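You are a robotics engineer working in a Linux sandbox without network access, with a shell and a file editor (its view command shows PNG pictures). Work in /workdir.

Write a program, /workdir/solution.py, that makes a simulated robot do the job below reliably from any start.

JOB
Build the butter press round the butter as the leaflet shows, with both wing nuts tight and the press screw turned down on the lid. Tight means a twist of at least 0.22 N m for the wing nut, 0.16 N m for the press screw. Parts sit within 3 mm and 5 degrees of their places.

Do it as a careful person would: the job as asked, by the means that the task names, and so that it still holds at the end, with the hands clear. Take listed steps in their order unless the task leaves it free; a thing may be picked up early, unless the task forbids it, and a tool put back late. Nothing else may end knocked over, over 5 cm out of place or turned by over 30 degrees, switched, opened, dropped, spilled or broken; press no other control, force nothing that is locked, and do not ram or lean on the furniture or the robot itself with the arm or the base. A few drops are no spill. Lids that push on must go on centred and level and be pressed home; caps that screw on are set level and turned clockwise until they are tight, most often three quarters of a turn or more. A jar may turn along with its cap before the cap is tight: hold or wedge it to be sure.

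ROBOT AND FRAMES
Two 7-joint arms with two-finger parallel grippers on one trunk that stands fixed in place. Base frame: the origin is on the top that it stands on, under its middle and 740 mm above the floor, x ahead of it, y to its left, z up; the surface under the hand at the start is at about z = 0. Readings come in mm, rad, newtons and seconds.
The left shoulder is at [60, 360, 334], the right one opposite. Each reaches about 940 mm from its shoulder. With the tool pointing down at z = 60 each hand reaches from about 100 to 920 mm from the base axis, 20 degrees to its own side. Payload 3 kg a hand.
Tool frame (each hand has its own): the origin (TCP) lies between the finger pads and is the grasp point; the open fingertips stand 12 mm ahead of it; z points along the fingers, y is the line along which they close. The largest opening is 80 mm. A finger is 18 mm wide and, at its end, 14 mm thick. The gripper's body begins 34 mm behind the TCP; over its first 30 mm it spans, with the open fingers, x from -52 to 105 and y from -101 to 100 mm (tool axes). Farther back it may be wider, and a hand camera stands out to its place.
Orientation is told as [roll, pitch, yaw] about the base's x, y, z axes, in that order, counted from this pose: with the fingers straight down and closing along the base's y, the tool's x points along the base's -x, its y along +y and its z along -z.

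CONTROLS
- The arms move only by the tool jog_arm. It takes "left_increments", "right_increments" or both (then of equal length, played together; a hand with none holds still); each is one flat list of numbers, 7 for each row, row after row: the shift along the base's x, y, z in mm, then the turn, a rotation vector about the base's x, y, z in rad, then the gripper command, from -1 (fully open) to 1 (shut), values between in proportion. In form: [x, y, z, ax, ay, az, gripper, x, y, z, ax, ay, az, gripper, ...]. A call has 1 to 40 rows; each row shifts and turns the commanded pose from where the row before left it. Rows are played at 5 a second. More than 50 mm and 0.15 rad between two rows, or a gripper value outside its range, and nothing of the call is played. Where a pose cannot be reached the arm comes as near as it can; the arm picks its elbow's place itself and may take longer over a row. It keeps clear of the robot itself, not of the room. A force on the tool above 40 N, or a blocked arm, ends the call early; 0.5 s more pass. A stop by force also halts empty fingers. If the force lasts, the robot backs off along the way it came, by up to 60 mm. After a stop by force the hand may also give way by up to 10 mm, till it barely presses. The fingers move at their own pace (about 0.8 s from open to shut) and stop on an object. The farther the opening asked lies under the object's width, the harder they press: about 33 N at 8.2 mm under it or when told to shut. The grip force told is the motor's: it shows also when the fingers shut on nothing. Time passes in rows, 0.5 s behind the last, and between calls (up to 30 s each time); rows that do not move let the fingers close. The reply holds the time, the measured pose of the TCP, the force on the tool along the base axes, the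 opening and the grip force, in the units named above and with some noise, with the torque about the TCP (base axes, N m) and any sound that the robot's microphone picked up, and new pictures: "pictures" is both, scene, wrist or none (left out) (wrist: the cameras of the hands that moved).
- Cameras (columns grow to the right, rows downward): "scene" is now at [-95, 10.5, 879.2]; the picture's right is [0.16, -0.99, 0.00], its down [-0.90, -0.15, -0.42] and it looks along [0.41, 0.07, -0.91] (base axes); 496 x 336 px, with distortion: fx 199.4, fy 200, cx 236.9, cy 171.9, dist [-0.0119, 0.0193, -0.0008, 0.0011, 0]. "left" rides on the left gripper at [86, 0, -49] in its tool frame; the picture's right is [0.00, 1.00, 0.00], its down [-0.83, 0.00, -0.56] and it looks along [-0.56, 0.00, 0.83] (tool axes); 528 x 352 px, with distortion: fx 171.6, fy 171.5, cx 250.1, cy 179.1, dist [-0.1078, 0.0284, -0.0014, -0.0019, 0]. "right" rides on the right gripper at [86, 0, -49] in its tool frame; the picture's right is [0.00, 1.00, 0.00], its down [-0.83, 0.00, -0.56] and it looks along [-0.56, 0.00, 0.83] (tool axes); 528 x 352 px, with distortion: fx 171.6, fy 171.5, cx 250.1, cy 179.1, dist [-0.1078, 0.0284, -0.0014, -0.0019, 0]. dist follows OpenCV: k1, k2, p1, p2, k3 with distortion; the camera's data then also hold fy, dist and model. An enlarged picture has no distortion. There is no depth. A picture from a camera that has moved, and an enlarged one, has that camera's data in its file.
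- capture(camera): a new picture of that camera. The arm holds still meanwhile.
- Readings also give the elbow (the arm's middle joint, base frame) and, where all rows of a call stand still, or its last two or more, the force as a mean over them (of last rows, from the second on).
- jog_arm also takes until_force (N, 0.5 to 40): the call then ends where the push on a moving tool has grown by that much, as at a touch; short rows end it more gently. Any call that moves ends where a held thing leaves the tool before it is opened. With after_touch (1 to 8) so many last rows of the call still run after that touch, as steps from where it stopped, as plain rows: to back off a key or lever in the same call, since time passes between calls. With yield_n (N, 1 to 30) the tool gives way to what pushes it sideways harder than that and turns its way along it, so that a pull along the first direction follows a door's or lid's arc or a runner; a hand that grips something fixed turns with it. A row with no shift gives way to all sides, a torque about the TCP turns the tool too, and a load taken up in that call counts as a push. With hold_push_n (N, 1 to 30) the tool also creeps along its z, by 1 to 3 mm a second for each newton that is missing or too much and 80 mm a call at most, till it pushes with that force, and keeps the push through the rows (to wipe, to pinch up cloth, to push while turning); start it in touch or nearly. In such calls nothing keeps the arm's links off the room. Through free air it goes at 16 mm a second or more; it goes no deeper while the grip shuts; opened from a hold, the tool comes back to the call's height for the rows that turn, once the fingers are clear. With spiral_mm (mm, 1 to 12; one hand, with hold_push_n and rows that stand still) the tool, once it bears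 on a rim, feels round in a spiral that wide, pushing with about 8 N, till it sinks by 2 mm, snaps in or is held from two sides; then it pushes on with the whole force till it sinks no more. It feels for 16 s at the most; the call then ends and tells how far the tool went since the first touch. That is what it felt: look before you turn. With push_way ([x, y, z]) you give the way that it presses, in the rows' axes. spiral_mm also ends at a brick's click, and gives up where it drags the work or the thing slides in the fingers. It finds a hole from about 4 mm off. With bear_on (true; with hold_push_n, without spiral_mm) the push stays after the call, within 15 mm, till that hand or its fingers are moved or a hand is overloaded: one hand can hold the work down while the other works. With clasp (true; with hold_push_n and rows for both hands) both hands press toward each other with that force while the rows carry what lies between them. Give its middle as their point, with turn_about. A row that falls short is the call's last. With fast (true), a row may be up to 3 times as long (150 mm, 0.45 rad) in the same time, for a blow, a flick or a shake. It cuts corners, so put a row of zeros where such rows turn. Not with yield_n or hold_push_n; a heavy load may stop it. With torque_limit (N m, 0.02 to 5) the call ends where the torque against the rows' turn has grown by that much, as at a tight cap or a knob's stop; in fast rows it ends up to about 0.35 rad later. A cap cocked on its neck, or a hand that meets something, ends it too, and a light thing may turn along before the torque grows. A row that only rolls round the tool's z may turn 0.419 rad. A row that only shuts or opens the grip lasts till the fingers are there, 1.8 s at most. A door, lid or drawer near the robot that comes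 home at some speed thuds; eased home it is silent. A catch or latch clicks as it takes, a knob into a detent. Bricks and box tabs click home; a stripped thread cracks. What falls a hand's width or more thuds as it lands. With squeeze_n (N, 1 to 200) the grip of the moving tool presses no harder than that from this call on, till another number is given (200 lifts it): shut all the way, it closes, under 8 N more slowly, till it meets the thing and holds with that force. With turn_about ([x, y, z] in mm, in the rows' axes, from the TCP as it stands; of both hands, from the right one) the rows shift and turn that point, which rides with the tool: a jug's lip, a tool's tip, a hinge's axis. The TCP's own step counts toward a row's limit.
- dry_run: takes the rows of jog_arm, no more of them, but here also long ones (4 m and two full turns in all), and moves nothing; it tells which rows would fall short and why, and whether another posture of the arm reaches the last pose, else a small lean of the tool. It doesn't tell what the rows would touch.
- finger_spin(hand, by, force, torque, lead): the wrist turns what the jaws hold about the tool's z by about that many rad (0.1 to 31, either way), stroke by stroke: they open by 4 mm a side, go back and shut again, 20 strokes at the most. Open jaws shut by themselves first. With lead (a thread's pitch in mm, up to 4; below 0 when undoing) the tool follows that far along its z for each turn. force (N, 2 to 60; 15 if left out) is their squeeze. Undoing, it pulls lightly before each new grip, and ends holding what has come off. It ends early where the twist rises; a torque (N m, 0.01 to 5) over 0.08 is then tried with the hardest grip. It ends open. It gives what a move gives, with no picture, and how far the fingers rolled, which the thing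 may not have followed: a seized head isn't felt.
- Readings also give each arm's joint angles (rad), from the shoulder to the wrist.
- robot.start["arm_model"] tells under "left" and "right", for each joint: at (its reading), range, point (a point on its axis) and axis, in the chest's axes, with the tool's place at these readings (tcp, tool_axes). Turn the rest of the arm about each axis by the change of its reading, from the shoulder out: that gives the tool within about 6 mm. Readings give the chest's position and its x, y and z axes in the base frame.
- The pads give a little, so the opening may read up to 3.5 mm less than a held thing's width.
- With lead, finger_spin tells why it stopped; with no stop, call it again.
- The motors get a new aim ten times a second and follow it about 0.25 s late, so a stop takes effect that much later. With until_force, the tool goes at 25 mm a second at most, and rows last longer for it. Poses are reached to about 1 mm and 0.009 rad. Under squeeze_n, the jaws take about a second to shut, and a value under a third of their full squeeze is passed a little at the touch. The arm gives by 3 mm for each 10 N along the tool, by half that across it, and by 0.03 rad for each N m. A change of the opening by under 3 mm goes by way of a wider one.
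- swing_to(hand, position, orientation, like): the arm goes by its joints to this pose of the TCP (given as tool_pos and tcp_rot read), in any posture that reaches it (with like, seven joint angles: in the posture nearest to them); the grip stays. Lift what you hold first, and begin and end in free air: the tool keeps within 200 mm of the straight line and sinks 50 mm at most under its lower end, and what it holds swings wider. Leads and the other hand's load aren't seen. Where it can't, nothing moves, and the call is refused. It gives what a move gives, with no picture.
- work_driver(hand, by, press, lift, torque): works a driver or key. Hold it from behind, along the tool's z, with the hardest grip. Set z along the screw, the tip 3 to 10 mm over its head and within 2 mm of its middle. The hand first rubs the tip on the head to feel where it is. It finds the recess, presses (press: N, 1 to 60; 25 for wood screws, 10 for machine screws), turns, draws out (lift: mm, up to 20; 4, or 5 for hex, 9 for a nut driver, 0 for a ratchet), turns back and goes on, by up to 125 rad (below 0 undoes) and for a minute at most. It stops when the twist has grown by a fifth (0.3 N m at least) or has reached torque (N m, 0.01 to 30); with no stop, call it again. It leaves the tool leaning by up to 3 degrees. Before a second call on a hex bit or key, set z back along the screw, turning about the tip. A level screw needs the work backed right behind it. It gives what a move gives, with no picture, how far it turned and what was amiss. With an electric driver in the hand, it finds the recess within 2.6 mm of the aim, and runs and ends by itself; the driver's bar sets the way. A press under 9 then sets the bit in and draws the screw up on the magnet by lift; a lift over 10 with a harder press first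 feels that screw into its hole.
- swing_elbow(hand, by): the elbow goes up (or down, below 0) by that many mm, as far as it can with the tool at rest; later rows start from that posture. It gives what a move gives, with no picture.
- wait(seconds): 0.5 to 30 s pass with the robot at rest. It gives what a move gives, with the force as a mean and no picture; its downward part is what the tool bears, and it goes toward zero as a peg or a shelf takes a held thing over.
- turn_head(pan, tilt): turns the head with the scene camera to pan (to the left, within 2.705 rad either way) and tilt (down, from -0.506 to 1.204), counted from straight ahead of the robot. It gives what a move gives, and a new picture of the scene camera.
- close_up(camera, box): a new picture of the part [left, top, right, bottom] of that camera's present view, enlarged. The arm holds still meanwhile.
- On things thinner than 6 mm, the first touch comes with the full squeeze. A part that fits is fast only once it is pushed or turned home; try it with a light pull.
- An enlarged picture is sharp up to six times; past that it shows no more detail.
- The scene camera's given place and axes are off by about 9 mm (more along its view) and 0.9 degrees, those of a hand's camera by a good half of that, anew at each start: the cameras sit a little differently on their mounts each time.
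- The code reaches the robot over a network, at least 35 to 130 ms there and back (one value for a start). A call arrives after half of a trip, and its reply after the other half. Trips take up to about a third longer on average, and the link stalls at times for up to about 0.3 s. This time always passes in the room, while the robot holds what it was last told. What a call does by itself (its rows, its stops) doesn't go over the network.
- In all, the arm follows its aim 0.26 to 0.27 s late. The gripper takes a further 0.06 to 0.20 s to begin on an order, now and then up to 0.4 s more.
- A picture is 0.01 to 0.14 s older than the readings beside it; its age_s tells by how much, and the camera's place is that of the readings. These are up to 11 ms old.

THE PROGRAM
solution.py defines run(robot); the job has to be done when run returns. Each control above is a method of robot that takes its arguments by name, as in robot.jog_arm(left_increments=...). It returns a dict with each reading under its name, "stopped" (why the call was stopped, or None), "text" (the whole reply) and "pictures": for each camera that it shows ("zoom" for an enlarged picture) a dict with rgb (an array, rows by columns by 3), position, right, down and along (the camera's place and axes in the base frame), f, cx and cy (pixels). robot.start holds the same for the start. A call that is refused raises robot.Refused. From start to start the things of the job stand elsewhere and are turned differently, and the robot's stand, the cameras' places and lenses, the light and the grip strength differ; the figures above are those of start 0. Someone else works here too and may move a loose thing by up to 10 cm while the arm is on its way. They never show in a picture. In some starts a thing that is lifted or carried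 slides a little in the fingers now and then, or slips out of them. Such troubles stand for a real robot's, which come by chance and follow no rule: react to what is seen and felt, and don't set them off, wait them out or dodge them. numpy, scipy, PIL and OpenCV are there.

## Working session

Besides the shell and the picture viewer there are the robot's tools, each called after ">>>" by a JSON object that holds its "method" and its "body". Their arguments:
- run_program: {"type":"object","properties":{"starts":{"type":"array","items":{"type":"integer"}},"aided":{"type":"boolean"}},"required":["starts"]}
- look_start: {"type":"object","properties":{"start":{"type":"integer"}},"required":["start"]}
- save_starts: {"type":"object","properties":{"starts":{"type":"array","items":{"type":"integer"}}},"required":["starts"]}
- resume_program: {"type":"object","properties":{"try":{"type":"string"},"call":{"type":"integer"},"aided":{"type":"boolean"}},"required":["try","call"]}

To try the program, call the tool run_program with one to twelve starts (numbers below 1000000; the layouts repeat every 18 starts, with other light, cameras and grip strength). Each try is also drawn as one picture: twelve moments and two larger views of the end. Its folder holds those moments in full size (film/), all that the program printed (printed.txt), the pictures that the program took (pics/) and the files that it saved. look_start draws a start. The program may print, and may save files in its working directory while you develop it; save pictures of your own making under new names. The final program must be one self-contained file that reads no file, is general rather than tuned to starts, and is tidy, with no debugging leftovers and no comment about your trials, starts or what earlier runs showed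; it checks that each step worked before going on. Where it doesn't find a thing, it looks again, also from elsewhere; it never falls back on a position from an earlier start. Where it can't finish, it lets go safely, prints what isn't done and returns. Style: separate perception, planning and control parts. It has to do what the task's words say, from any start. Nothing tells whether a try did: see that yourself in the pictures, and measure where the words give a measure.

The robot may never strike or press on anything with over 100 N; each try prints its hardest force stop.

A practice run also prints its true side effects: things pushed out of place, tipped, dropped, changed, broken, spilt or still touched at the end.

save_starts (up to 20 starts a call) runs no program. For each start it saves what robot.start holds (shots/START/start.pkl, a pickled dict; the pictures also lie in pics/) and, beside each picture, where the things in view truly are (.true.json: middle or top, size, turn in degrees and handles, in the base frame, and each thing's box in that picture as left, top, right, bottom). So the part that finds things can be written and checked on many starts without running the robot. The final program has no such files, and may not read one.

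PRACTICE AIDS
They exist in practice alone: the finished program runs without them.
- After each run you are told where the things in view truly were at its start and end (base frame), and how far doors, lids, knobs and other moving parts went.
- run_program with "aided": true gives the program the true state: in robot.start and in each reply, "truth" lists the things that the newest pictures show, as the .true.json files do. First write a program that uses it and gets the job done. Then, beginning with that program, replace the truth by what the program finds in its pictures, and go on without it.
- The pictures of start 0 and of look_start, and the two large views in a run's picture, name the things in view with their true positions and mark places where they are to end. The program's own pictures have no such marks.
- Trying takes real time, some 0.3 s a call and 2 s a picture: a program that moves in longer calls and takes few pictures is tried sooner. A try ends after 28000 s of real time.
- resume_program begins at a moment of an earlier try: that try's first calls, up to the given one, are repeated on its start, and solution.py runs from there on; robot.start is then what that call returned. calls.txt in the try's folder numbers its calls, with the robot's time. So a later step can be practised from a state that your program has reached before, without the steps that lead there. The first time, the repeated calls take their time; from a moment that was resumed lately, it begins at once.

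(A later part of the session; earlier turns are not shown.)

>>> {"method": "run_program", "body": {"starts": [1,2,3,4,5,6,7,8,12,13,16,17], "aided": true}}

```text
start 1: the program ran to its end; ended at 34 s after 27 calls; force stops 0; side effects: none; picture: runs/006_start1/film.png
truly, at the start (base frame, mm): press board middle [292.0, 46.0, 79.0], turned -82.0 degrees; pattern plate middle [327.0, 257.0, 9.0], turned -110.0 degrees; butter block middle [295.0, 459.0, 24.0], turned -84.0 degrees; long mould side middle [419.0, 395.0, 45.0], turned -95.0 degrees; short mould end middle [444.0, -122.0, 40.0], turned -80.0 degrees; brass clamp middle [280.0, -141.0, 18.0], turned -92.0 degrees; long mould side middle [471.0, 391.0, 45.0], turned -95.0 degrees; short mould end middle [454.0, -181.0, 40.0], turned -80.0 degrees; brass clamp middle [234.0, -178.0, 18.0], turned -98.0 degrees; pressing lid middle [346.0, -229.0, 17.0], turned -85.0 degrees; crossbar middle [496.0, 72.0, 11.0], turned -90.0 degrees; wing nut middle [148.0, -194.0, 11.0], turned -110.0 degrees; wing nut middle [366.0, -328.0, 11.0], turned -74.0 degrees; press screw middle [464.0, -239.0, 44.0], turned -80.0 degrees; leaflet middle [638.0, 70.0, 133.0], turned -90.0 degrees; grooved block middle [445.0, 393.0, 9.0], turned -95.0 degrees
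truly, at the end (base frame, mm): press board middle [292.0, 46.0, 79.0], turned -82.0 degrees; pattern plate middle [327.0, 257.0, 9.0], turned -110.0 degrees; butter block middle [295.0, 459.0, 24.0], turned -84.0 degrees; long mould side middle [419.0, 395.0, 45.0], turned -95.0 degrees; short mould end middle [444.0, -122.0, 40.0], turned -80.0 degrees; brass clamp middle [280.0, -141.0, 18.0], turned -92.0 degrees; long mould side middle [471.0, 391.0, 45.0], turned -95.0 degrees; short mould end middle [454.0, -181.0, 40.0], turned -80.0 degrees; brass clamp middle [234.0, -178.0, 18.0], turned -98.0 degrees; pressing lid middle [346.0, -229.0, 17.0], turned -85.0 degrees; crossbar middle [496.0, 72.0, 11.0], turned -90.0 degrees; wing nut middle [148.0, -194.0, 11.0], turned -110.0 degrees; wing nut middle [366.0, -328.0, 11.0], turned -74.0 degrees; press screw middle [464.0, -239.0, 44.0], turned -80.0 degrees; grooved block middle [445.0, 393.0, 9.0], turned -95.0 degrees; holding block middle [454.0, -181.0, 12.0], turned -80.0 degrees
[0.03, -0.122, -0.035, 2.122, -0.003, 1.737, -0.002] [0.264, -0.084, -0.03, 2.077, 0.133, 1.726, 0.216]
right go [452.   60.  345.8] err [ 1.42  1.1  -0.27] [-0.0044  0.006  -0.0016] q [0.522, 0.328, 0.215, 1.585, 0.262, 1.621, 0.703] F [0.6, -0.6, -0.6] t 5.5
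right go [294.1  58.  255.2] err [ 0.62 -0.85 -0.11] [-0.     0.     0.007] q [0.682, 0.15, 0.443, 2.058, -0.185, 1.389, -0.199] F [0.2, 0.3, -0.1] t 9.1
right go [222.7  67.4 243. ] err [-1.69  1.56  0.12] [-0.0056 -0.0045 -0.0038] q [0.693, -0.157, 0.506, 2.475, 0.164, 0.817, 1.382] F [0.5, -0.4, -0.4] t 13.0
right go [452.   60.  345.8] err [ 1.22  2.3  -2.17] [ 0.0044  0.001  -0.0024] q [0.478, 0.326, 0.267, 1.595, 0.251, 1.604, 0.709] F [0.2, 0.5, -0.5] t 15.8
right go [ 443.7 -240.   351.2] err [-0.67 -3.5   2.43] [ 0.     0.001 -0.003] q [0.185, -0.086, 0.04, 2.08, 0.131, 1.73, 0.208] F [-0.3, 0.4, 0.7] t 18.1
left go [452.   60.  345.8] err [-0.98  1.6   1.93] [ 0.0097 -0.001  -0.0013] q [0.3, 0.089, 0.257, 1.888, 0.229, 1.602, 0.518] F [0.3, -0.5, -0.3] t 20.3
left go [294.1  34.  255.2] err [ 0.22 -1.95 -2.91] [-0.0013  0.0016 -0.0041] q [0.529, -0.093, 0.489, 2.342, -0.129, 1.3, -0.337] F [-0.2, 0.1, -0.1] t 23.9
left go [222.7  24.6 243. ] err [ 0.71 -0.06  1.02] [-0.0028  0.0023  0.0051] q [0.496, -0.483, 0.627, 2.719, 0.431, 0.883, 1.082] F [0.4, 0.1, -1.0] t 27.8
left go [452.   60.  345.8] err [ 0.42  1.1  -2.37] [-0.0026 -0.001  -0.0006] q [0.274, 0.093, 0.281, 1.897, 0.232, 1.585, 0.511] F [-0.5, -0.4, 0.8] t 31.4
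left go [443.7 360.  351.2] err [ 1.53 -0.8   0.13] [ 0.0033 -0.005   0.0018] q [0.005, -0.119, -0.002, 2.121, 0.0, 1.731, 0.005] F [-0.2, 0.5, -0.4] t 34.3

start 2: the program ran to its end; ended at 39 s after 27 calls; force stops 0; side effects: none; picture: runs/006_start2/film.png
truly, at the start (base frame, mm): press board middle [278.0, 52.0, 79.0], turned -89.0 degrees; pattern plate middle [270.0, 290.0, 9.0], turned -98.0 degrees; butter block middle [241.0, 462.0, 24.0], turned -66.0 degrees; long mould side middle [415.0, 376.0, 45.0], turned -99.0 degrees; short mould end middle [470.0, -197.0, 40.0], turned -65.0 degrees; brass clamp middle [345.0, -125.0, 18.0], turned -82.0 degrees; long mould side middle [466.0, 368.0, 45.0], turned -99.0 degrees; short mould end middle [495.0, -252.0, 40.0], turned -65.0 degrees; brass clamp middle [185.0, -158.0, 18.0], turned -64.0 degrees; pressing lid middle [353.0, -243.0, 17.0], turned -97.0 degrees; crossbar middle [432.0, 101.0, 11.0], turned -68.0 degrees; wing nut middle [186.0, -235.0, 11.0], turned -86.0 degrees; wing nut middle [328.0, -360.0, 11.0], turned -83.0 degrees; press screw middle [519.0, -305.0, 44.0], turned -65.0 degrees; grooved block middle [440.0, 372.0, 9.0], turned -99.0 degrees; leaflet middle [638.0, 70.0, 133.0], turned -90.0 degrees
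truly, at the end (base frame, mm): press board middle [278.0, 52.0, 79.0], turned -89.0 degrees; pattern plate middle [270.0, 290.0, 9.0], turned -98.0 degrees; butter block middle [241.0, 462.0, 24.0], turned -66.0 degrees; long mould side middle [415.0, 376.0, 45.0], turned -99.0 degrees; short mould end middle [470.0, -197.0, 40.0], turned -65.0 degrees; brass clamp middle [345.0, -125.0, 18.0], turned -82.0 degrees; long mould side middle [466.0, 368.0, 45.0], turned -99.0 degrees; short mould end middle [495.0, -252.0, 40.0], turned -65.0 degrees; brass clamp middle [185.0, -158.0, 18.0], turned -64.0 degrees; pressing lid middle [353.0, -243.0, 17.0], turned -97.0 degrees; crossbar middle [432.0, 101.0, 11.0], turned -68.0 degrees; wing nut middle [186.0, -235.0, 11.0], turned -86.0 degrees; wing nut middle [328.0, -360.0, 11.0], turned -83.0 degrees; press screw middle [519.0, -305.0, 44.0], turned -65.0 degrees; grooved block middle [440.0, 372.0, 9.0], turned -99.0 degrees; holding block middle [495.0, -252.0, 12.0], turned -65.0 degrees
[-0.035, -0.12, 0.035, 2.124, 0.002, 1.735, 0.002] [0.211, -0.075, 0.021, 2.073, 0.131, 1.724, 0.215]
right go [452.   60.  345.8] err [ 0.22 -1.5   1.13] [0.0018 0.003  0.001 ] q [0.478, 0.318, 0.262, 1.6, 0.253, 1.613, 0.703] F [-0.6, 0.0, -0.7] t 6.7
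right go [280.1  64.  255.2] err [-0.78  0.35 -1.11] [-0.0039  0.0007  0.005 ] q [0.654, 0.159, 0.503, 2.053, -0.182, 1.398, -0.164] F [0.4, 0.2, 0.2] t 11.1
right go [208.7  73.4 243. ] err [-0.99  0.16  0.32] [-0.0018 -0.0057 -0.007 ] q [0.663, -0.166, 0.567, 2.478, 0.183, 0.815, 1.405] F [-0.1, -0.2, -0.6] t 15.4
right go [452.   60.  345.8] err [0.12 0.5  0.33] [ 0.0018  0.001  -0.003 ] q [0.445, 0.323, 0.305, 1.6, 0.241, 1.606, 0.717] F [0.3, 0.3, -0.1] t 18.6
right go [ 443.7 -240.   351.2] err [-1.07 -1.9  -0.97] [ 0.0033 -0.001  -0.0002] q [0.15, -0.086, 0.075, 2.087, 0.136, 1.721, 0.204] F [-0.7, -1.5, 0.0] t 20.8
left go [452.   60.  345.8] err [ 0.82  0.   -0.27] [-0.0018 -0.001  -0.002 ] q [0.241, 0.096, 0.318, 1.888, 0.229, 1.592, 0.515] F [-0.1, 0.2, 0.5] t 23.8
left go [280.1  40.  255.2] err [-1.08  0.65 -0.11] [ 0.0055  0.0037 -0.0057] q [0.485, -0.145, 0.546, 2.384, -0.094, 1.309, -0.349] F [-0.1, 0.2, -0.1] t 28.2
left go [208.7  30.6 243. ] err [ 0.11 -0.56  0.62] [0.0045 0.0024 0.0037] q [0.463, -0.552, 0.696, 2.742, 0.499, 0.918, 1.059] F [-0.7, 1.0, -1.3] t 32.5
left go [452.   60.  345.8] err [-0.78 -0.3   0.83] [ 0.0018 -0.004   0.006 ] q [0.211, 0.089, 0.349, 1.895, 0.229, 1.588, 0.527] F [0.6, 0.4, -0.3] t 36.3
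left go [443.7 360.  351.2] err [ 1.43 -1.3  -0.47] [-0.    -0.003 -0.007] q [-0.056, -0.119, 0.058, 2.121, 0.003, 1.733, -0.009] F [-0.9, -0.1, 0.8] t 39.3

start 3: the program ran to its end; ended at 36 s after 27 calls; force stops 0; side effects: none; picture: runs/006_start3/film.png
truly, at the start (base frame, mm): press board middle [322.0, 84.0, 79.0], turned -92.0 degrees; pattern plate middle [196.0, 185.0, 9.0], turned -91.0 degrees; butter block middle [276.0, 466.0, 24.0], turned -86.0 degrees; long mould side middle [417.0, 386.0, 45.0], turned -111.0 degrees; short mould end middle [450.0, -156.0, 40.0], turned -92.0 degrees; brass clamp middle [179.0, -101.0, 18.0], turned -78.0 degrees; long mould side middle [465.0, 367.0, 45.0], turned -111.0 degrees; short mould end middle [448.0, -216.0, 40.0], turned -92.0 degrees; brass clamp middle [188.0, -186.0, 18.0], turned -55.0 degrees; pressing lid middle [329.0, -291.0, 17.0], turned -104.0 degrees; crossbar middle [493.0, 60.0, 11.0], turned -91.0 degrees; wing nut middle [196.0, -260.0, 11.0], turned -119.0 degrees; wing nut middle [249.0, -316.0, 11.0], turned -79.0 degrees; press screw middle [447.0, -274.0, 44.0], turned -92.0 degrees; grooved block middle [441.0, 376.0, 9.0], turned -111.0 degrees; leaflet middle [629.0, 13.0, 133.0], turned -89.0 degrees
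truly, at the end (base frame, mm): press board middle [322.0, 84.0, 79.0], turned -92.0 degrees; pattern plate middle [196.0, 185.0, 9.0], turned -91.0 degrees; butter block middle [276.0, 466.0, 24.0], turned -86.0 degrees; long mould side middle [417.0, 386.0, 45.0], turned -111.0 degrees; short mould end middle [450.0, -156.0, 40.0], turned -92.0 degrees; brass clamp middle [179.0, -101.0, 18.0], turned -78.0 degrees; long mould side middle [465.0, 367.0, 45.0], turned -111.0 degrees; short mould end middle [448.0, -216.0, 40.0], turned -92.0 degrees; brass clamp middle [188.0, -186.0, 18.0], turned -55.0 degrees; pressing lid middle [329.0, -291.0, 17.0], turned -104.0 degrees; crossbar middle [493.0, 60.0, 11.0], turned -91.0 degrees; wing nut middle [196.0, -260.0, 11.0], turned -119.0 degrees; wing nut middle [249.0, -316.0, 11.0], turned -79.0 degrees; press screw middle [447.0, -274.0, 44.0], turned -92.0 degrees; holding block middle [448.0, -216.0, 12.0], turned -92.0 degrees; grooved block middle [441.0, 376.0, 9.0], turned -111.0 degrees
[0.002, -0.126, -0.003, 2.124, -0.003, 1.737, 0.0] [0.211, -0.086, 0.019, 2.082, 0.134, 1.724, 0.209]
right go [452.   60.  345.8] err [-0.68  2.5  -1.87] [-0.0061  0.004   0.0014] q [0.485, 0.33, 0.264, 1.59, 0.248, 1.614, 0.714] F [-0.1, 0.4, 0.3] t 5.8
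right go [324.1  96.  255.2] err [ 1.32 -0.45 -1.01] [-0.001   0.0002  0.003 ] q [0.656, 0.305, 0.478, 1.864, -0.251, 1.454, -0.171] F [-0.4, 1.1, 0.7] t 9.2
right go [252.7 105.4 243. ] err [0.31 0.06 1.02] [-0.0028 -0.0023 -0.0069] q [0.71, -0.014, 0.456, 2.327, 0.072, 0.833, 1.424] F [0.6, 0.1, -0.4] t 13.3
right go [452.   60.  345.8] err [ 2.32 -0.2  -1.97] [-0.0009  0.001   0.0055] q [0.469, 0.328, 0.274, 1.593, 0.243, 1.609, 0.705] F [-0.5, -0.3, 0.0] t 16.0
right go [ 443.7 -240.   351.2] err [-3.47 -1.2   1.63] [ 0.0066 -0.002  -0.0045] q [0.176, -0.096, 0.051, 2.094, 0.14, 1.723, 0.208] F [0.0, 0.4, -0.3] t 18.4
left go [452.   60.  345.8] err [ 1.62  0.3  -0.47] [-0.0018  0.006   0.003 ] q [0.271, 0.099, 0.283, 1.885, 0.234, 1.597, 0.515] F [-0.2, -0.5, 0.1] t 21.3
left go [324.1  72.  255.2] err [-0.18  1.15  0.19] [-0.0027 -0.0023 -0.0109] q [0.457, -0.155, 0.457, 2.403, -0.154, 1.274, -0.44] F [-0.6, 0.6, 0.3] t 25.7
left go [252.7  62.6 243. ] err [-0.99  0.74 -1.38] [-0.0012  0.0038  0.005 ] q [0.421, -0.541, 0.588, 2.773, 0.442, 0.901, 0.953] F [-0.6, 0.4, 0.4] t 29.7
left go [452.   60.  345.8] err [ 0.12 -0.2   1.83] [-0.0035 -0.003   0.0019] q [0.232, 0.091, 0.326, 1.89, 0.232, 1.592, 0.52] F [-0.4, -0.7, 0.3] t 33.1
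left go [443.7 360.  351.2] err [ 1.33 -2.5   0.03] [-0.0025 -0.001  -0.0003] q [-0.035, -0.119, 0.038, 2.121, 0.007, 1.735, -0.002] F [-0.4, -0.8, 0.0] t 36.0

start 4: the program ran to its end; ended at 35 s after 27 calls; force stops 0; side effects: none; picture: runs/006_start4/film.png
truly, at the start (base frame, mm): press board middle [317.0, 53.0, 79.0], turned -104.0 degrees; pattern plate middle [203.0, 275.0, 9.0], turned -60.0 degrees; butter block middle [276.0, 444.0, 24.0], turned -110.0 degrees; long mould side middle [429.0, 356.0, 45.0], turned -107.0 degrees; short mould end middle [480.0, -132.0, 40.0], turned -91.0 degrees; brass clamp middle [359.0, -124.0, 18.0], turned -102.0 degrees; long mould side middle [479.0, 342.0, 45.0], turned -107.0 degrees; short mould end middle [479.0, -192.0, 40.0], turned -91.0 degrees; brass clamp middle [209.0, -150.0, 18.0], turned -75.0 degrees; pressing lid middle [332.0, -251.0, 17.0], turned -92.0 degrees; crossbar middle [469.0, 56.0, 11.0], turned -82.0 degrees; wing nut middle [229.0, -249.0, 11.0], turned -112.0 degrees; wing nut middle [181.0, -220.0, 11.0], turned -116.0 degrees; press screw middle [479.0, -250.0, 44.0], turned -91.0 degrees; grooved block middle [454.0, 349.0, 9.0], turned -107.0 degrees; leaflet middle [638.0, 70.0, 133.0], turned -90.0 degrees
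truly, at the end (base frame, mm): press board middle [317.0, 53.0, 79.0], turned -104.0 degrees; pattern plate middle [203.0, 275.0, 9.0], turned -60.0 degrees; butter block middle [276.0, 444.0, 24.0], turned -110.0 degrees; long mould side middle [429.0, 356.0, 45.0], turned -107.0 degrees; short mould end middle [480.0, -132.0, 40.0], turned -91.0 degrees; brass clamp middle [359.0, -124.0, 18.0], turned -102.0 degrees; long mould side middle [479.0, 342.0, 45.0], turned -107.0 degrees; short mould end middle [479.0, -192.0, 40.0], turned -91.0 degrees; brass clamp middle [209.0, -150.0, 18.0], turned -75.0 degrees; pressing lid middle [332.0, -251.0, 17.0], turned -92.0 degrees; crossbar middle [469.0, 56.0, 11.0], turned -82.0 degrees; wing nut middle [229.0, -249.0, 11.0], turned -112.0 degrees; wing nut middle [181.0, -220.0, 11.0], turned -116.0 degrees; press screw middle [479.0, -250.0, 44.0], turned -91.0 degrees; grooved block middle [454.0, 349.0, 9.0], turned -107.0 degrees; holding block middle [479.0, -192.0, 12.0], turned -91.0 degrees
[-0.012, -0.12, 0.014, 2.124, 0.0, 1.733, 0.0] [0.216, -0.073, 0.016, 2.068, 0.133, 1.731, 0.213]
right go [452.   60.  345.8] err [-0.78  0.6   0.03] [-0.0061 -0.002   0.0003] q [0.487, 0.319, 0.258, 1.599, 0.246, 1.611, 0.712] F [0.0, 0.7, -0.9] t 5.8
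right go [319.1  65.  255.2] err [-0.98 -0.65  0.09] [-0.0026 -0.0032  0.0067] q [0.632, 0.206, 0.473, 1.99, -0.223, 1.41, -0.204] F [0.1, -0.4, -0.4] t 9.4
right go [247.7  74.4 243. ] err [ 1.01  0.36 -1.68] [ 0.0036 -0.0053  0.0018] q [0.653, -0.105, 0.496, 2.431, 0.133, 0.808, 1.353] F [-0.3, 1.0, 0.8] t 13.4
right go [452.   60.  345.8] err [-0.58 -3.   -0.57] [-0.0018  0.001  -0.002 ] q [0.454, 0.312, 0.288, 1.613, 0.244, 1.604, 0.71] F [1.3, 0.8, -0.7] t 16.1
right go [ 443.7 -240.   351.2] err [-0.67  1.4   1.53] [ 0.0017  0.001  -0.0011] q [0.168, -0.082, 0.065, 2.079, 0.138, 1.728, 0.211] F [0.3, 1.3, 0.2] t 18.3
left go [452.   60.  345.8] err [-1.18 -0.3   3.03] [-0.0026  0.003   0.0014] q [0.258, 0.089, 0.298, 1.888, 0.236, 1.599, 0.517] F [0.4, 0.2, 0.2] t 20.7
left go [319.1  41.  255.2] err [ 1.32  1.75 -2.11] [ 0.0024 -0.0023 -0.0013] q [0.459, -0.077, 0.503, 2.325, -0.162, 1.297, -0.372] F [-0.1, -0.6, -0.2] t 24.3
left go [247.7  31.6 243. ] err [ 0.21 -0.26 -0.18] [-0.0044  0.0007 -0.0018] q [0.436, -0.457, 0.618, 2.705, 0.41, 0.873, 1.028] F [0.4, 0.3, 0.2] t 28.3
left go [452.   60.  345.8] err [-0.28  0.3  -0.77] [ 0.0035 -0.004   0.0001] q [0.239, 0.093, 0.321, 1.895, 0.227, 1.588, 0.52] F [0.3, 0.3, 0.1] t 31.7
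left go [443.7 360.  351.2] err [-0.67 -1.    0.93] [ 0.     0.001 -0.002] q [-0.03, -0.122, 0.031, 2.122, 0.003, 1.738, -0.002] F [-0.8, 0.8, 0.1] t 34.7

start 5: the program ran to its end; ended at 37 s after 27 calls; force stops 0; side effects: none; picture: runs/006_start5/film.png
truly, at the start (base frame, mm): press board middle [309.0, 49.0, 79.0], turned -75.0 degrees; pattern plate middle [319.0, 280.0, 9.0], turned -92.0 degrees; butter block middle [275.0, 438.0, 24.0], turned -127.0 degrees; long mould side middle [427.0, 372.0, 45.0], turned -79.0 degrees; short mould end middle [473.0, -170.0, 40.0], turned -99.0 degrees; brass clamp middle [259.0, -121.0, 18.0], turned -84.0 degrees; long mould side middle [478.0, 381.0, 45.0], turned -79.0 degrees; short mould end middle [463.0, -229.0, 40.0], turned -99.0 degrees; brass clamp middle [290.0, -185.0, 18.0], turned -95.0 degrees; pressing lid middle [325.0, -303.0, 17.0], turned -76.0 degrees; crossbar middle [462.0, 98.0, 11.0], turned -83.0 degrees; wing nut middle [201.0, -203.0, 11.0], turned -86.0 degrees; wing nut middle [215.0, -337.0, 11.0], turned -104.0 degrees; press screw middle [454.0, -286.0, 44.0], turned -99.0 degrees; grooved block middle [453.0, 376.0, 9.0], turned -79.0 degrees; leaflet middle [633.0, 65.0, 133.0], turned -90.0 degrees
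truly, at the end (base frame, mm): press board middle [309.0, 49.0, 79.0], turned -75.0 degrees; pattern plate middle [319.0, 280.0, 9.0], turned -92.0 degrees; butter block middle [275.0, 438.0, 24.0], turned -127.0 degrees; long mould side middle [427.0, 372.0, 45.0], turned -79.0 degrees; short mould end middle [473.0, -170.0, 40.0], turned -99.0 degrees; brass clamp middle [259.0, -121.0, 18.0], turned -84.0 degrees; long mould side middle [478.0, 381.0, 45.0], turned -79.0 degrees; short mould end middle [463.0, -229.0, 40.0], turned -99.0 degrees; brass clamp middle [290.0, -185.0, 18.0], turned -95.0 degrees; pressing lid middle [325.0, -303.0, 17.0], turned -76.0 degrees; crossbar middle [462.0, 98.0, 11.0], turned -83.0 degrees; wing nut middle [201.0, -203.0, 11.0], turned -86.0 degrees; wing nut middle [215.0, -337.0, 11.0], turned -104.0 degrees; press screw middle [454.0, -286.0, 44.0], turned -99.0 degrees; grooved block middle [453.0, 376.0, 9.0], turned -79.0 degrees; holding block middle [463.0, -229.0, 12.0], turned -99.0 degrees
[0.023, -0.119, -0.021, 2.117, -0.002, 1.737, 0.003] [0.216, -0.084, 0.021, 2.08, 0.138, 1.723, 0.213]
right go [452.   60.  345.8] err [-2.78 -3.5  -2.77] [ 0.     0.004 -0.001] q [0.476, 0.309, 0.262, 1.623, 0.255, 1.602, 0.702] F [-0.4, -0.1, -0.4] t 6.5
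right go [311.1  61.  255.2] err [ 0.32  0.75 -0.41] [-0.0011 -0.0062  0.001 ] q [0.63, 0.188, 0.478, 2.012, -0.216, 1.401, -0.194] F [0.6, -0.2, -0.6] t 10.8
right go [239.7  70.4 243. ] err [2.01 0.36 2.02] [ 0.0051 -0.0005 -0.0043] q [0.644, -0.133, 0.511, 2.447, 0.159, 0.817, 1.347] F [0.1, -0.5, -0.5] t 14.8
right go [452.   60.  345.8] err [-0.48 -0.1   0.43] [ 0.0026 -0.001   0.0006] q [0.449, 0.318, 0.3, 1.604, 0.243, 1.604, 0.712] F [-0.5, 0.0, 0.4] t 17.4
right go [ 443.7 -240.   351.2] err [-0.47 -1.6   1.33] [ 0.0017 -0.003  -0.0031] q [0.155, -0.086, 0.072, 2.082, 0.134, 1.724, 0.208] F [0.3, 0.5, 0.2] t 19.7
left go [452.   60.  345.8] err [-0.88 -1.   -0.87] [-0.0017  0.006  -0.    ] q [0.291, 0.096, 0.267, 1.888, 0.237, 1.595, 0.515] F [0.3, 0.5, -0.1] t 22.6
left go [311.1  37.  255.2] err [0.42 1.45 1.89] [-0.0018  0.0043  0.0022] q [0.499, -0.087, 0.478, 2.325, -0.143, 1.309, -0.365] F [-0.5, -0.2, 0.3] t 27.0
left go [239.7  27.6 243. ] err [-0.99  0.34  0.62] [ 0.0028 -0.0023  0.0039] q [0.464, -0.463, 0.616, 2.707, 0.403, 0.878, 1.063] F [0.6, 0.5, -1.2] t 31.0
left go [452.   60.  345.8] err [-2.18 -1.7   1.23] [-0.0035 -0.003  -0.0011] q [0.267, 0.087, 0.295, 1.894, 0.234, 1.59, 0.517] F [0.7, 0.5, -1.1] t 34.3
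left go [443.7 360.  351.2] err [ 4.83  0.8  -1.47] [ 0.0041 -0.003  -0.0008] q [-0.009, -0.106, 0.009, 2.112, -0.003, 1.73, 0.0] F [-0.8, -0.4, 0.6] t 37.3

start 6: the program ran to its end; ended at 36 s after 27 calls; force stops 0; side effects: none; picture: runs/006_start6/film.png
truly, at the start (base frame, mm): press board middle [309.0, 47.0, 79.0], turned -103.0 degrees; pattern plate middle [275.0, 315.0, 9.0], turned -112.0 degrees; butter block middle [280.0, 465.0, 24.0], turned -99.0 degrees; long mould side middle [404.0, 392.0, 45.0], turned -96.0 degrees; short mould end middle [449.0, -144.0, 40.0], turned -95.0 degrees; brass clamp middle [273.0, -125.0, 18.0], turned -95.0 degrees; long mould side middle [456.0, 387.0, 45.0], turned -96.0 degrees; short mould end middle [444.0, -204.0, 40.0], turned -95.0 degrees; brass clamp middle [250.0, -164.0, 18.0], turned -90.0 degrees; pressing lid middle [343.0, -242.0, 17.0], turned -84.0 degrees; crossbar middle [462.0, 57.0, 11.0], turned -95.0 degrees; wing nut middle [140.0, -168.0, 11.0], turned -127.0 degrees; wing nut middle [390.0, -337.0, 11.0], turned -93.0 degrees; press screw middle [439.0, -262.0, 44.0], turned -95.0 degrees; leaflet middle [622.0, -7.0, 133.0], turned -87.0 degrees; grooved block middle [430.0, 389.0, 9.0], turned -96.0 degrees
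truly, at the end (base frame, mm): press board middle [309.0, 47.0, 79.0], turned -103.0 degrees; pattern plate middle [275.0, 315.0, 9.0], turned -112.0 degrees; butter block middle [280.0, 465.0, 24.0], turned -99.0 degrees; long mould side middle [404.0, 392.0, 45.0], turned -96.0 degrees; short mould end middle [449.0, -144.0, 40.0], turned -95.0 degrees; brass clamp middle [273.0, -125.0, 18.0], turned -95.0 degrees; long mould side middle [456.0, 387.0, 45.0], turned -96.0 degrees; short mould end middle [444.0, -204.0, 40.0], turned -95.0 degrees; brass clamp middle [250.0, -164.0, 18.0], turned -90.0 degrees; pressing lid middle [343.0, -242.0, 17.0], turned -84.0 degrees; crossbar middle [462.0, 57.0, 11.0], turned -95.0 degrees; wing nut middle [140.0, -168.0, 11.0], turned -127.0 degrees; wing nut middle [390.0, -337.0, 11.0], turned -93.0 degrees; press screw middle [439.0, -262.0, 44.0], turned -95.0 degrees; holding block middle [444.0, -204.0, 12.0], turned -95.0 degrees; grooved block middle [430.0, 389.0, 9.0], turned -96.0 degrees
[-0.003, -0.119, 0.0, 2.119, 0.002, 1.735, -0.002] [0.248, -0.079, -0.016, 2.077, 0.133, 1.721, 0.211]
right go [452.   60.  345.8] err [-0.48 -0.5   0.03] [-0.0079  0.001   0.0003] q [0.511, 0.318, 0.229, 1.597, 0.255, 1.616, 0.705] F [0.6, -0.2, -0.3] t 6.6
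right go [311.1  59.  255.2] err [-0.38  1.55  0.39] [-0.0042  0.0053 -0.0022] q [0.658, 0.187, 0.449, 2.011, -0.202, 1.41, -0.204] F [-0.1, 0.1, 1.5] t 11.0
right go [239.7  68.4 243. ] err [-0.69 -0.44 -0.68] [ 0.0023 -0.006  -0.0022] q [0.672, -0.138, 0.49, 2.463, 0.154, 0.81, 1.354] F [0.4, 0.2, 0.3] t 15.0
right go [452.   60.  345.8] err [ 0.72 -1.2   1.23] [-0.     0.005  0.005] q [0.469, 0.323, 0.274, 1.593, 0.246, 1.618, 0.705] F [-0.7, -0.5, -0.2] t 17.6
right go [ 443.7 -240.   351.2] err [ 0.23  0.7  -1.27] [ 0.0025 -0.003  -0.0017] q [0.18, -0.079, 0.051, 2.082, 0.136, 1.719, 0.209] F [0.7, -1.2, -0.2] t 19.8
left go [452.   60.  345.8] err [-0.28 -0.4  -0.37] [ 0.0061  0.003  -0.0014] q [0.271, 0.098, 0.29, 1.887, 0.227, 1.597, 0.52] F [-0.1, 0.9, -0.4] t 22.2
left go [311.1  35.  255.2] err [-0.88  0.25  0.59] [-0.0003  0.0018 -0.0061] q [0.482, -0.079, 0.504, 2.32, -0.148, 1.309, -0.361] F [-0.4, -0.8, -0.2] t 25.8
left go [239.7  25.6 243. ] err [ 1.81  0.84 -0.38] [ 0.0003 -0.001   0.004 ] q [0.452, -0.454, 0.627, 2.7, 0.405, 0.871, 1.058] F [0.7, 0.0, 0.4] t 29.9
left go [452.   60.  345.8] err [-0.88 -0.9   0.73] [-0.0018 -0.001   0.004 ] q [0.25, 0.091, 0.309, 1.892, 0.234, 1.592, 0.522] F [0.9, 0.5, -0.3] t 33.3
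left go [443.7 360.  351.2] err [1.43 1.2  0.13] [ 0.0025 -0.003  -0.0037] q [-0.021, -0.119, 0.019, 2.119, -0.003, 1.733, -0.005] F [-0.5, -0.4, -0.7] t 36.2

start 7: the program ran to its end; ended at 36 s after 27 calls; force stops 0; side effects: none; picture: runs/006_start7/film.png
truly, at the start (base frame, mm): press board middle [338.0, 33.0, 79.0], turned -90.0 degrees; pattern plate middle [157.0, 219.0, 9.0], turned -126.0 degrees; butter block middle [230.0, 475.0, 24.0], turned -98.0 degrees; long mould side middle [421.0, 366.0, 45.0], turned -64.0 degrees; short mould end middle [473.0, -176.0, 40.0], turned -107.0 degrees; brass clamp middle [170.0, -48.0, 18.0], turned -61.0 degrees; long mould side middle [468.0, 389.0, 45.0], turned -64.0 degrees; short mould end middle [455.0, -233.0, 40.0], turned -107.0 degrees; brass clamp middle [223.0, -140.0, 18.0], turned -93.0 degrees; pressing lid middle [332.0, -206.0, 17.0], turned -101.0 degrees; crossbar middle [475.0, 35.0, 11.0], turned -94.0 degrees; wing nut middle [145.0, -147.0, 11.0], turned -95.0 degrees; wing nut middle [245.0, -358.0, 11.0], turned -73.0 degrees; press screw middle [438.0, -289.0, 44.0], turned -107.0 degrees; leaflet middle [638.0, 70.0, 133.0], turned -90.0 degrees; grooved block middle [444.0, 377.0, 9.0], turned -64.0 degrees
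truly, at the end (base frame, mm): press board middle [338.0, 33.0, 79.0], turned -90.0 degrees; pattern plate middle [157.0, 219.0, 9.0], turned -126.0 degrees; butter block middle [230.0, 475.0, 24.0], turned -98.0 degrees; long mould side middle [421.0, 366.0, 45.0], turned -64.0 degrees; short mould end middle [473.0, -176.0, 40.0], turned -107.0 degrees; brass clamp middle [170.0, -48.0, 18.0], turned -61.0 degrees; long mould side middle [468.0, 389.0, 45.0], turned -64.0 degrees; short mould end middle [455.0, -233.0, 40.0], turned -107.0 degrees; brass clamp middle [223.0, -140.0, 18.0], turned -93.0 degrees; pressing lid middle [332.0, -206.0, 17.0], turned -101.0 degrees; crossbar middle [475.0, 35.0, 11.0], turned -94.0 degrees; wing nut middle [145.0, -147.0, 11.0], turned -95.0 degrees; wing nut middle [245.0, -358.0, 11.0], turned -73.0 degrees; press screw middle [438.0, -289.0, 44.0], turned -107.0 degrees; holding block middle [455.0, -233.0, 12.0], turned -107.0 degrees; grooved block middle [444.0, 377.0, 9.0], turned -64.0 degrees
[0.007, -0.126, -0.01, 2.126, 0.0, 1.735, -0.005] [0.201, -0.079, 0.03, 2.082, 0.134, 1.717, 0.209]
right go [452.   60.  345.8] err [-2.48 -0.6   2.03] [-0.0035  0.003  -0.0001] q [0.473, 0.314, 0.274, 1.604, 0.248, 1.614, 0.712] F [-0.3, -0.5, -0.6] t 5.9
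right go [340.1  45.  255.2] err [ 0.22 -0.45 -0.11] [-0.0074  0.004   0.0057] q [0.585, 0.19, 0.464, 2.011, -0.236, 1.403, -0.255] F [-0.2, -0.8, 0.4] t 9.4
right go [268.7  54.4 243. ] err [ 1.71 -0.14  1.32] [-0.0049 -0.009  -0.0019] q [0.597, -0.136, 0.492, 2.452, 0.141, 0.824, 1.292] F [-0.5, 0.2, 0.6] t 13.4
right go [452.   60.  345.8] err [0.82 0.3  0.93] [-0.0009 -0.001  -0.0085] q [0.436, 0.323, 0.314, 1.6, 0.237, 1.604, 0.724] F [-0.3, 1.1, -0.2] t 16.1
right go [ 443.7 -240.   351.2] err [-0.97  1.4  -1.57] [0.0017 0.003  0.0009] q [0.143, -0.079, 0.089, 2.082, 0.138, 1.723, 0.208] F [0.0, 0.1, -0.2] t 19.0
left go [452.   60.  345.8] err [ 2.92 -2.3  -0.47] [ 0.0018 -0.001   0.003 ] q [0.279, 0.106, 0.281, 1.874, 0.229, 1.595, 0.522] F [0.0, -0.1, 1.4] t 22.0
left go [340.1  21.  255.2] err [-3.48  1.45  0.89] [ 0.0053  0.0046 -0.0002] q [0.471, 0.007, 0.492, 2.227, -0.194, 1.333, -0.351] F [0.9, 0.1, 0.3] t 26.4
left go [268.7  11.6 243. ] err [ 1.41  1.14 -0.88] [ 0.0003 -0.001   0.009 ] q [0.443, -0.342, 0.579, 2.628, 0.314, 0.841, 1.089] F [-0.1, -0.5, -0.2] t 30.5
left go [452.   60.  345.8] err [-0.58  1.   -0.77] [-0.0009 -0.008  -0.0035] q [0.274, 0.086, 0.283, 1.901, 0.23, 1.583, 0.511] F [-0.7, 0.0, -0.3] t 33.9
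left go [443.7 360.  351.2] err [-0.57 -2.3   0.63] [ 0.0041  0.003  -0.0028] q [0.005, -0.12, 0.002, 2.122, 0.0, 1.738, 0.005] F [-1.2, -0.5, 0.3] t 36.2

start 8: the program ran to its end; ended at 34 s after 27 calls; force stops 0; side effects: none; picture: runs/006_start8/film.png
truly, at the start (base frame, mm): press board middle [328.0, 73.0, 79.0], turned -94.0 degrees; pattern plate middle [160.0, 188.0, 9.0], turned -97.0 degrees; butter block middle [320.0, 437.0, 24.0], turned -69.0 degrees; long mould side middle [437.0, 345.0, 45.0], turned -86.0 degrees; short mould end middle [453.0, -178.0, 40.0], turned -87.0 degrees; brass clamp middle [191.0, -117.0, 18.0], turned -70.0 degrees; long mould side middle [489.0, 349.0, 45.0], turned -86.0 degrees; short mould end middle [457.0, -237.0, 40.0], turned -87.0 degrees; brass clamp middle [330.0, -115.0, 18.0], turned -101.0 degrees; pressing lid middle [334.0, -201.0, 17.0], turned -93.0 degrees; crossbar middle [476.0, -2.0, 11.0], turned -77.0 degrees; wing nut middle [144.0, -248.0, 11.0], turned -66.0 degrees; wing nut middle [244.0, -320.0, 11.0], turned -121.0 degrees; press screw middle [460.0, -295.0, 44.0], turned -87.0 degrees; grooved block middle [463.0, 347.0, 9.0], turned -86.0 degrees; leaflet middle [638.0, 70.0, 133.0], turned -90.0 degrees
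truly, at the end (base frame, mm): press board middle [328.0, 73.0, 79.0], turned -94.0 degrees; pattern plate middle [160.0, 188.0, 9.0], turned -97.0 degrees; butter block middle [320.0, 437.0, 24.0], turned -69.0 degrees; long mould side middle [437.0, 345.0, 45.0], turned -86.0 degrees; short mould end middle [453.0, -178.0, 40.0], turned -87.0 degrees; brass clamp middle [191.0, -117.0, 18.0], turned -70.0 degrees; long mould side middle [489.0, 349.0, 45.0], turned -86.0 degrees; short mould end middle [457.0, -237.0, 40.0], turned -87.0 degrees; brass clamp middle [330.0, -115.0, 18.0], turned -101.0 degrees; pressing lid middle [334.0, -201.0, 17.0], turned -93.0 degrees; crossbar middle [476.0, -2.0, 11.0], turned -77.0 degrees; wing nut middle [144.0, -248.0, 11.0], turned -66.0 degrees; wing nut middle [244.0, -320.0, 11.0], turned -121.0 degrees; press screw middle [460.0, -295.0, 44.0], turned -87.0 degrees; holding block middle [457.0, -237.0, 12.0], turned -87.0 degrees; grooved block middle [463.0, 347.0, 9.0], turned -86.0 degrees
[-0.077, -0.12, 0.075, 2.122, 0.007, 1.737, -0.007] [0.237, -0.079, -0.005, 2.079, 0.133, 1.721, 0.211]
right go [452.   60.  345.8] err [-0.58  0.5   0.83] [-0.0079  0.005   0.0013] q [0.503, 0.323, 0.239, 1.59, 0.253, 1.621, 0.71] F [0.3, -0.2, 0.6] t 6.0
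right go [330.1  85.  255.2] err [-0.18 -0.35 -0.11] [0.0057 0.0036 0.0008] q [0.658, 0.276, 0.452, 1.897, -0.237, 1.436, -0.197] F [0.1, 0.3, 0.4] t 9.7
right go [258.7  94.4 243. ] err [-0.59  0.16  0.12] [-0.0026  0.0018 -0.0028] q [0.705, -0.035, 0.44, 2.353, 0.089, 0.833, 1.389] F [0.3, -0.7, -0.4] t 13.7
right go [452.   60.  345.8] err [0.72 0.4  0.13] [ 0.    -0.001  0.   ] q [0.482, 0.321, 0.262, 1.597, 0.25, 1.609, 0.707] F [0.3, -0.2, 0.8] t 16.4
right go [ 443.7 -240.   351.2] err [ 0.73 -0.4  -0.77] [ 0.0041 -0.004  -0.0028] q [0.192, -0.08, 0.038, 2.082, 0.134, 1.717, 0.209] F [0.5, 0.5, -0.4] t 18.7
left go [452.   60.  345.8] err [-0.18  0.7  -0.87] [ 0.0026 -0.003   0.0016] q [0.202, 0.094, 0.358, 1.895, 0.225, 1.588, 0.524] F [0.1, 0.7, -0.2] t 21.1
left go [330.1  61.  255.2] err [ 0.32 -0.15 -0.01] [ 0.0072 -0.0006 -0.0029] q [0.387, -0.108, 0.534, 2.351, -0.166, 1.293, -0.417] F [0.0, 0.4, -0.9] t 24.7
left go [258.7  51.6 243. ] err [-0.19  0.44  0.22] [-0.002  -0.0069  0.0022] q [0.347, -0.522, 0.661, 2.737, 0.459, 0.895, 0.941] F [0.9, 0.4, -0.4] t 28.8
left go [452.   60.  345.8] err [ 1.12 -1.    0.63] [ 0.0018 -0.     -0.003 ] q [0.159, 0.103, 0.405, 1.883, 0.218, 1.593, 0.525] F [-0.3, -0.6, 0.5] t 31.4
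left go [443.7 360.  351.2] err [-0.77  1.1   0.33] [ 0.0041 -0.003  -0.0008] q [-0.11, -0.126, 0.105, 2.126, 0.003, 1.733, -0.009] F [0.7, 0.5, 0.1] t 33.8

start 12: the program ran to its end; ended at 38 s after 27 calls; force stops 0; side effects: none; picture: runs/006_start12/film.png
truly, at the start (base frame, mm): press board middle [271.0, 67.0, 79.0], turned -104.0 degrees; pattern plate middle [215.0, 288.0, 9.0], turned -128.0 degrees; butter block middle [239.0, 474.0, 24.0], turned -73.0 degrees; long mould side middle [413.0, 338.0, 45.0], turned -110.0 degrees; short mould end middle [474.0, -168.0, 40.0], turned -100.0 degrees; brass clamp middle [216.0, -133.0, 18.0], turned -98.0 degrees; long mould side middle [461.0, 320.0, 45.0], turned -110.0 degrees; short mould end middle [464.0, -228.0, 40.0], turned -100.0 degrees; brass clamp middle [183.0, -180.0, 18.0], turned -95.0 degrees; pressing lid middle [319.0, -257.0, 17.0], turned -86.0 degrees; crossbar middle [455.0, 80.0, 11.0], turned -101.0 degrees; wing nut middle [157.0, -242.0, 11.0], turned -96.0 degrees; wing nut middle [340.0, -354.0, 11.0], turned -79.0 degrees; press screw middle [454.0, -285.0, 44.0], turned -100.0 degrees; grooved block middle [437.0, 329.0, 9.0], turned -110.0 degrees; holding block middle [464.0, -228.0, 12.0], turned -100.0 degrees
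truly, at the end (base frame, mm): press board middle [271.0, 67.0, 79.0], turned -104.0 degrees; pattern plate middle [215.0, 288.0, 9.0], turned -128.0 degrees; butter block middle [239.0, 474.0, 24.0], turned -73.0 degrees; long mould side middle [413.0, 338.0, 45.0], turned -110.0 degrees; short mould end middle [474.0, -168.0, 40.0], turned -100.0 degrees; brass clamp middle [216.0, -133.0, 18.0], turned -98.0 degrees; long mould side middle [461.0, 320.0, 45.0], turned -110.0 degrees; short mould end middle [464.0, -228.0, 40.0], turned -100.0 degrees; brass clamp middle [183.0, -180.0, 18.0], turned -95.0 degrees; pressing lid middle [319.0, -257.0, 17.0], turned -86.0 degrees; crossbar middle [455.0, 80.0, 11.0], turned -101.0 degrees; wing nut middle [157.0, -242.0, 11.0], turned -96.0 degrees; wing nut middle [340.0, -354.0, 11.0], turned -79.0 degrees; press screw middle [454.0, -285.0, 44.0], turned -100.0 degrees; holding block middle [464.0, -228.0, 12.0], turned -100.0 degrees; grooved block middle [437.0, 329.0, 9.0], turned -110.0 degrees
[0.003, -0.124, -0.003, 2.128, 0.0, 1.733, -0.003] [0.04, -0.084, 0.188, 2.079, 0.145, 1.73, 0.202]
right go [452.   60.  345.8] err [ 2.52 -1.9  -1.47] [-0.0035  0.001  -0.0001] q [0.347, 0.339, 0.417, 1.599, 0.204, 1.602, 0.737] F [-0.7, -0.2, -0.5] t 6.7
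right go [273.1  79.  255.2] err [-0.88  0.05  0.29] [ 0.0046 -0.0026  0.0019] q [0.532, 0.202, 0.661, 2.018, -0.209, 1.41, -0.112] F [-0.5, 0.8, 0.4] t 11.2
right go [201.7  88.4 243. ] err [-1.39 -0.64 -0.28] [-0.0029  0.0009 -0.0029] q [0.559, -0.14, 0.693, 2.442, 0.19, 0.82, 1.419] F [1.0, -0.4, -0.7] t 15.5
right go [452.   60.  345.8] err [-0.28 -1.5   0.03] [0.0026 0.001  0.0006] q [0.346, 0.328, 0.419, 1.611, 0.211, 1.597, 0.733] F [0.5, 0.0, 0.2] t 18.4
right go [ 443.7 -240.   351.2] err [-1.47  0.6  -0.17] [ 0.0033 -0.004  -0.0002] q [0.045, -0.087, 0.183, 2.087, 0.143, 1.719, 0.202] F [-0.4, -0.4, 0.1] t 20.6
left go [452.   60.  345.8] err [ 0.12 -1.2   1.03] [ 0.0044 -0.001  -0.0014] q [0.276, 0.096, 0.286, 1.883, 0.229, 1.597, 0.522] F [0.0, 0.4, -0.2] t 23.0
left go [273.1  55.  255.2] err [ 0.32  1.75 -0.91] [-0.0005 -0.0028  0.0007] q [0.52, -0.202, 0.504, 2.445, -0.08, 1.292, -0.365] F [0.0, -0.4, 1.3] t 26.7
left go [201.7  45.6 243. ] err [ 1.11  0.54 -1.18] [-0.0109  0.005  -0.0005] q [0.497, -0.613, 0.663, 2.8, 0.536, 0.927, 1.021] F [0.2, 0.1, 0.8] t 30.8
left go [452.   60.  345.8] err [-3.18 -1.6   0.13] [ 0.0044 -0.008   0.0016] q [0.229, 0.086, 0.337, 1.901, 0.227, 1.583, 0.527] F [0.0, 0.3, 0.3] t 34.5
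left go [443.7 360.  351.2] err [2.33 1.9  0.53] [-0.0017 -0.001   0.0011] q [-0.045, -0.115, 0.04, 2.115, 0.002, 1.737, -0.007] F [0.0, -0.3, 0.3] t 37.5

start 13: the program ran to its end; ended at 36 s after 27 calls; force stops 0; side effects: none; picture: runs/006_start13/film.png
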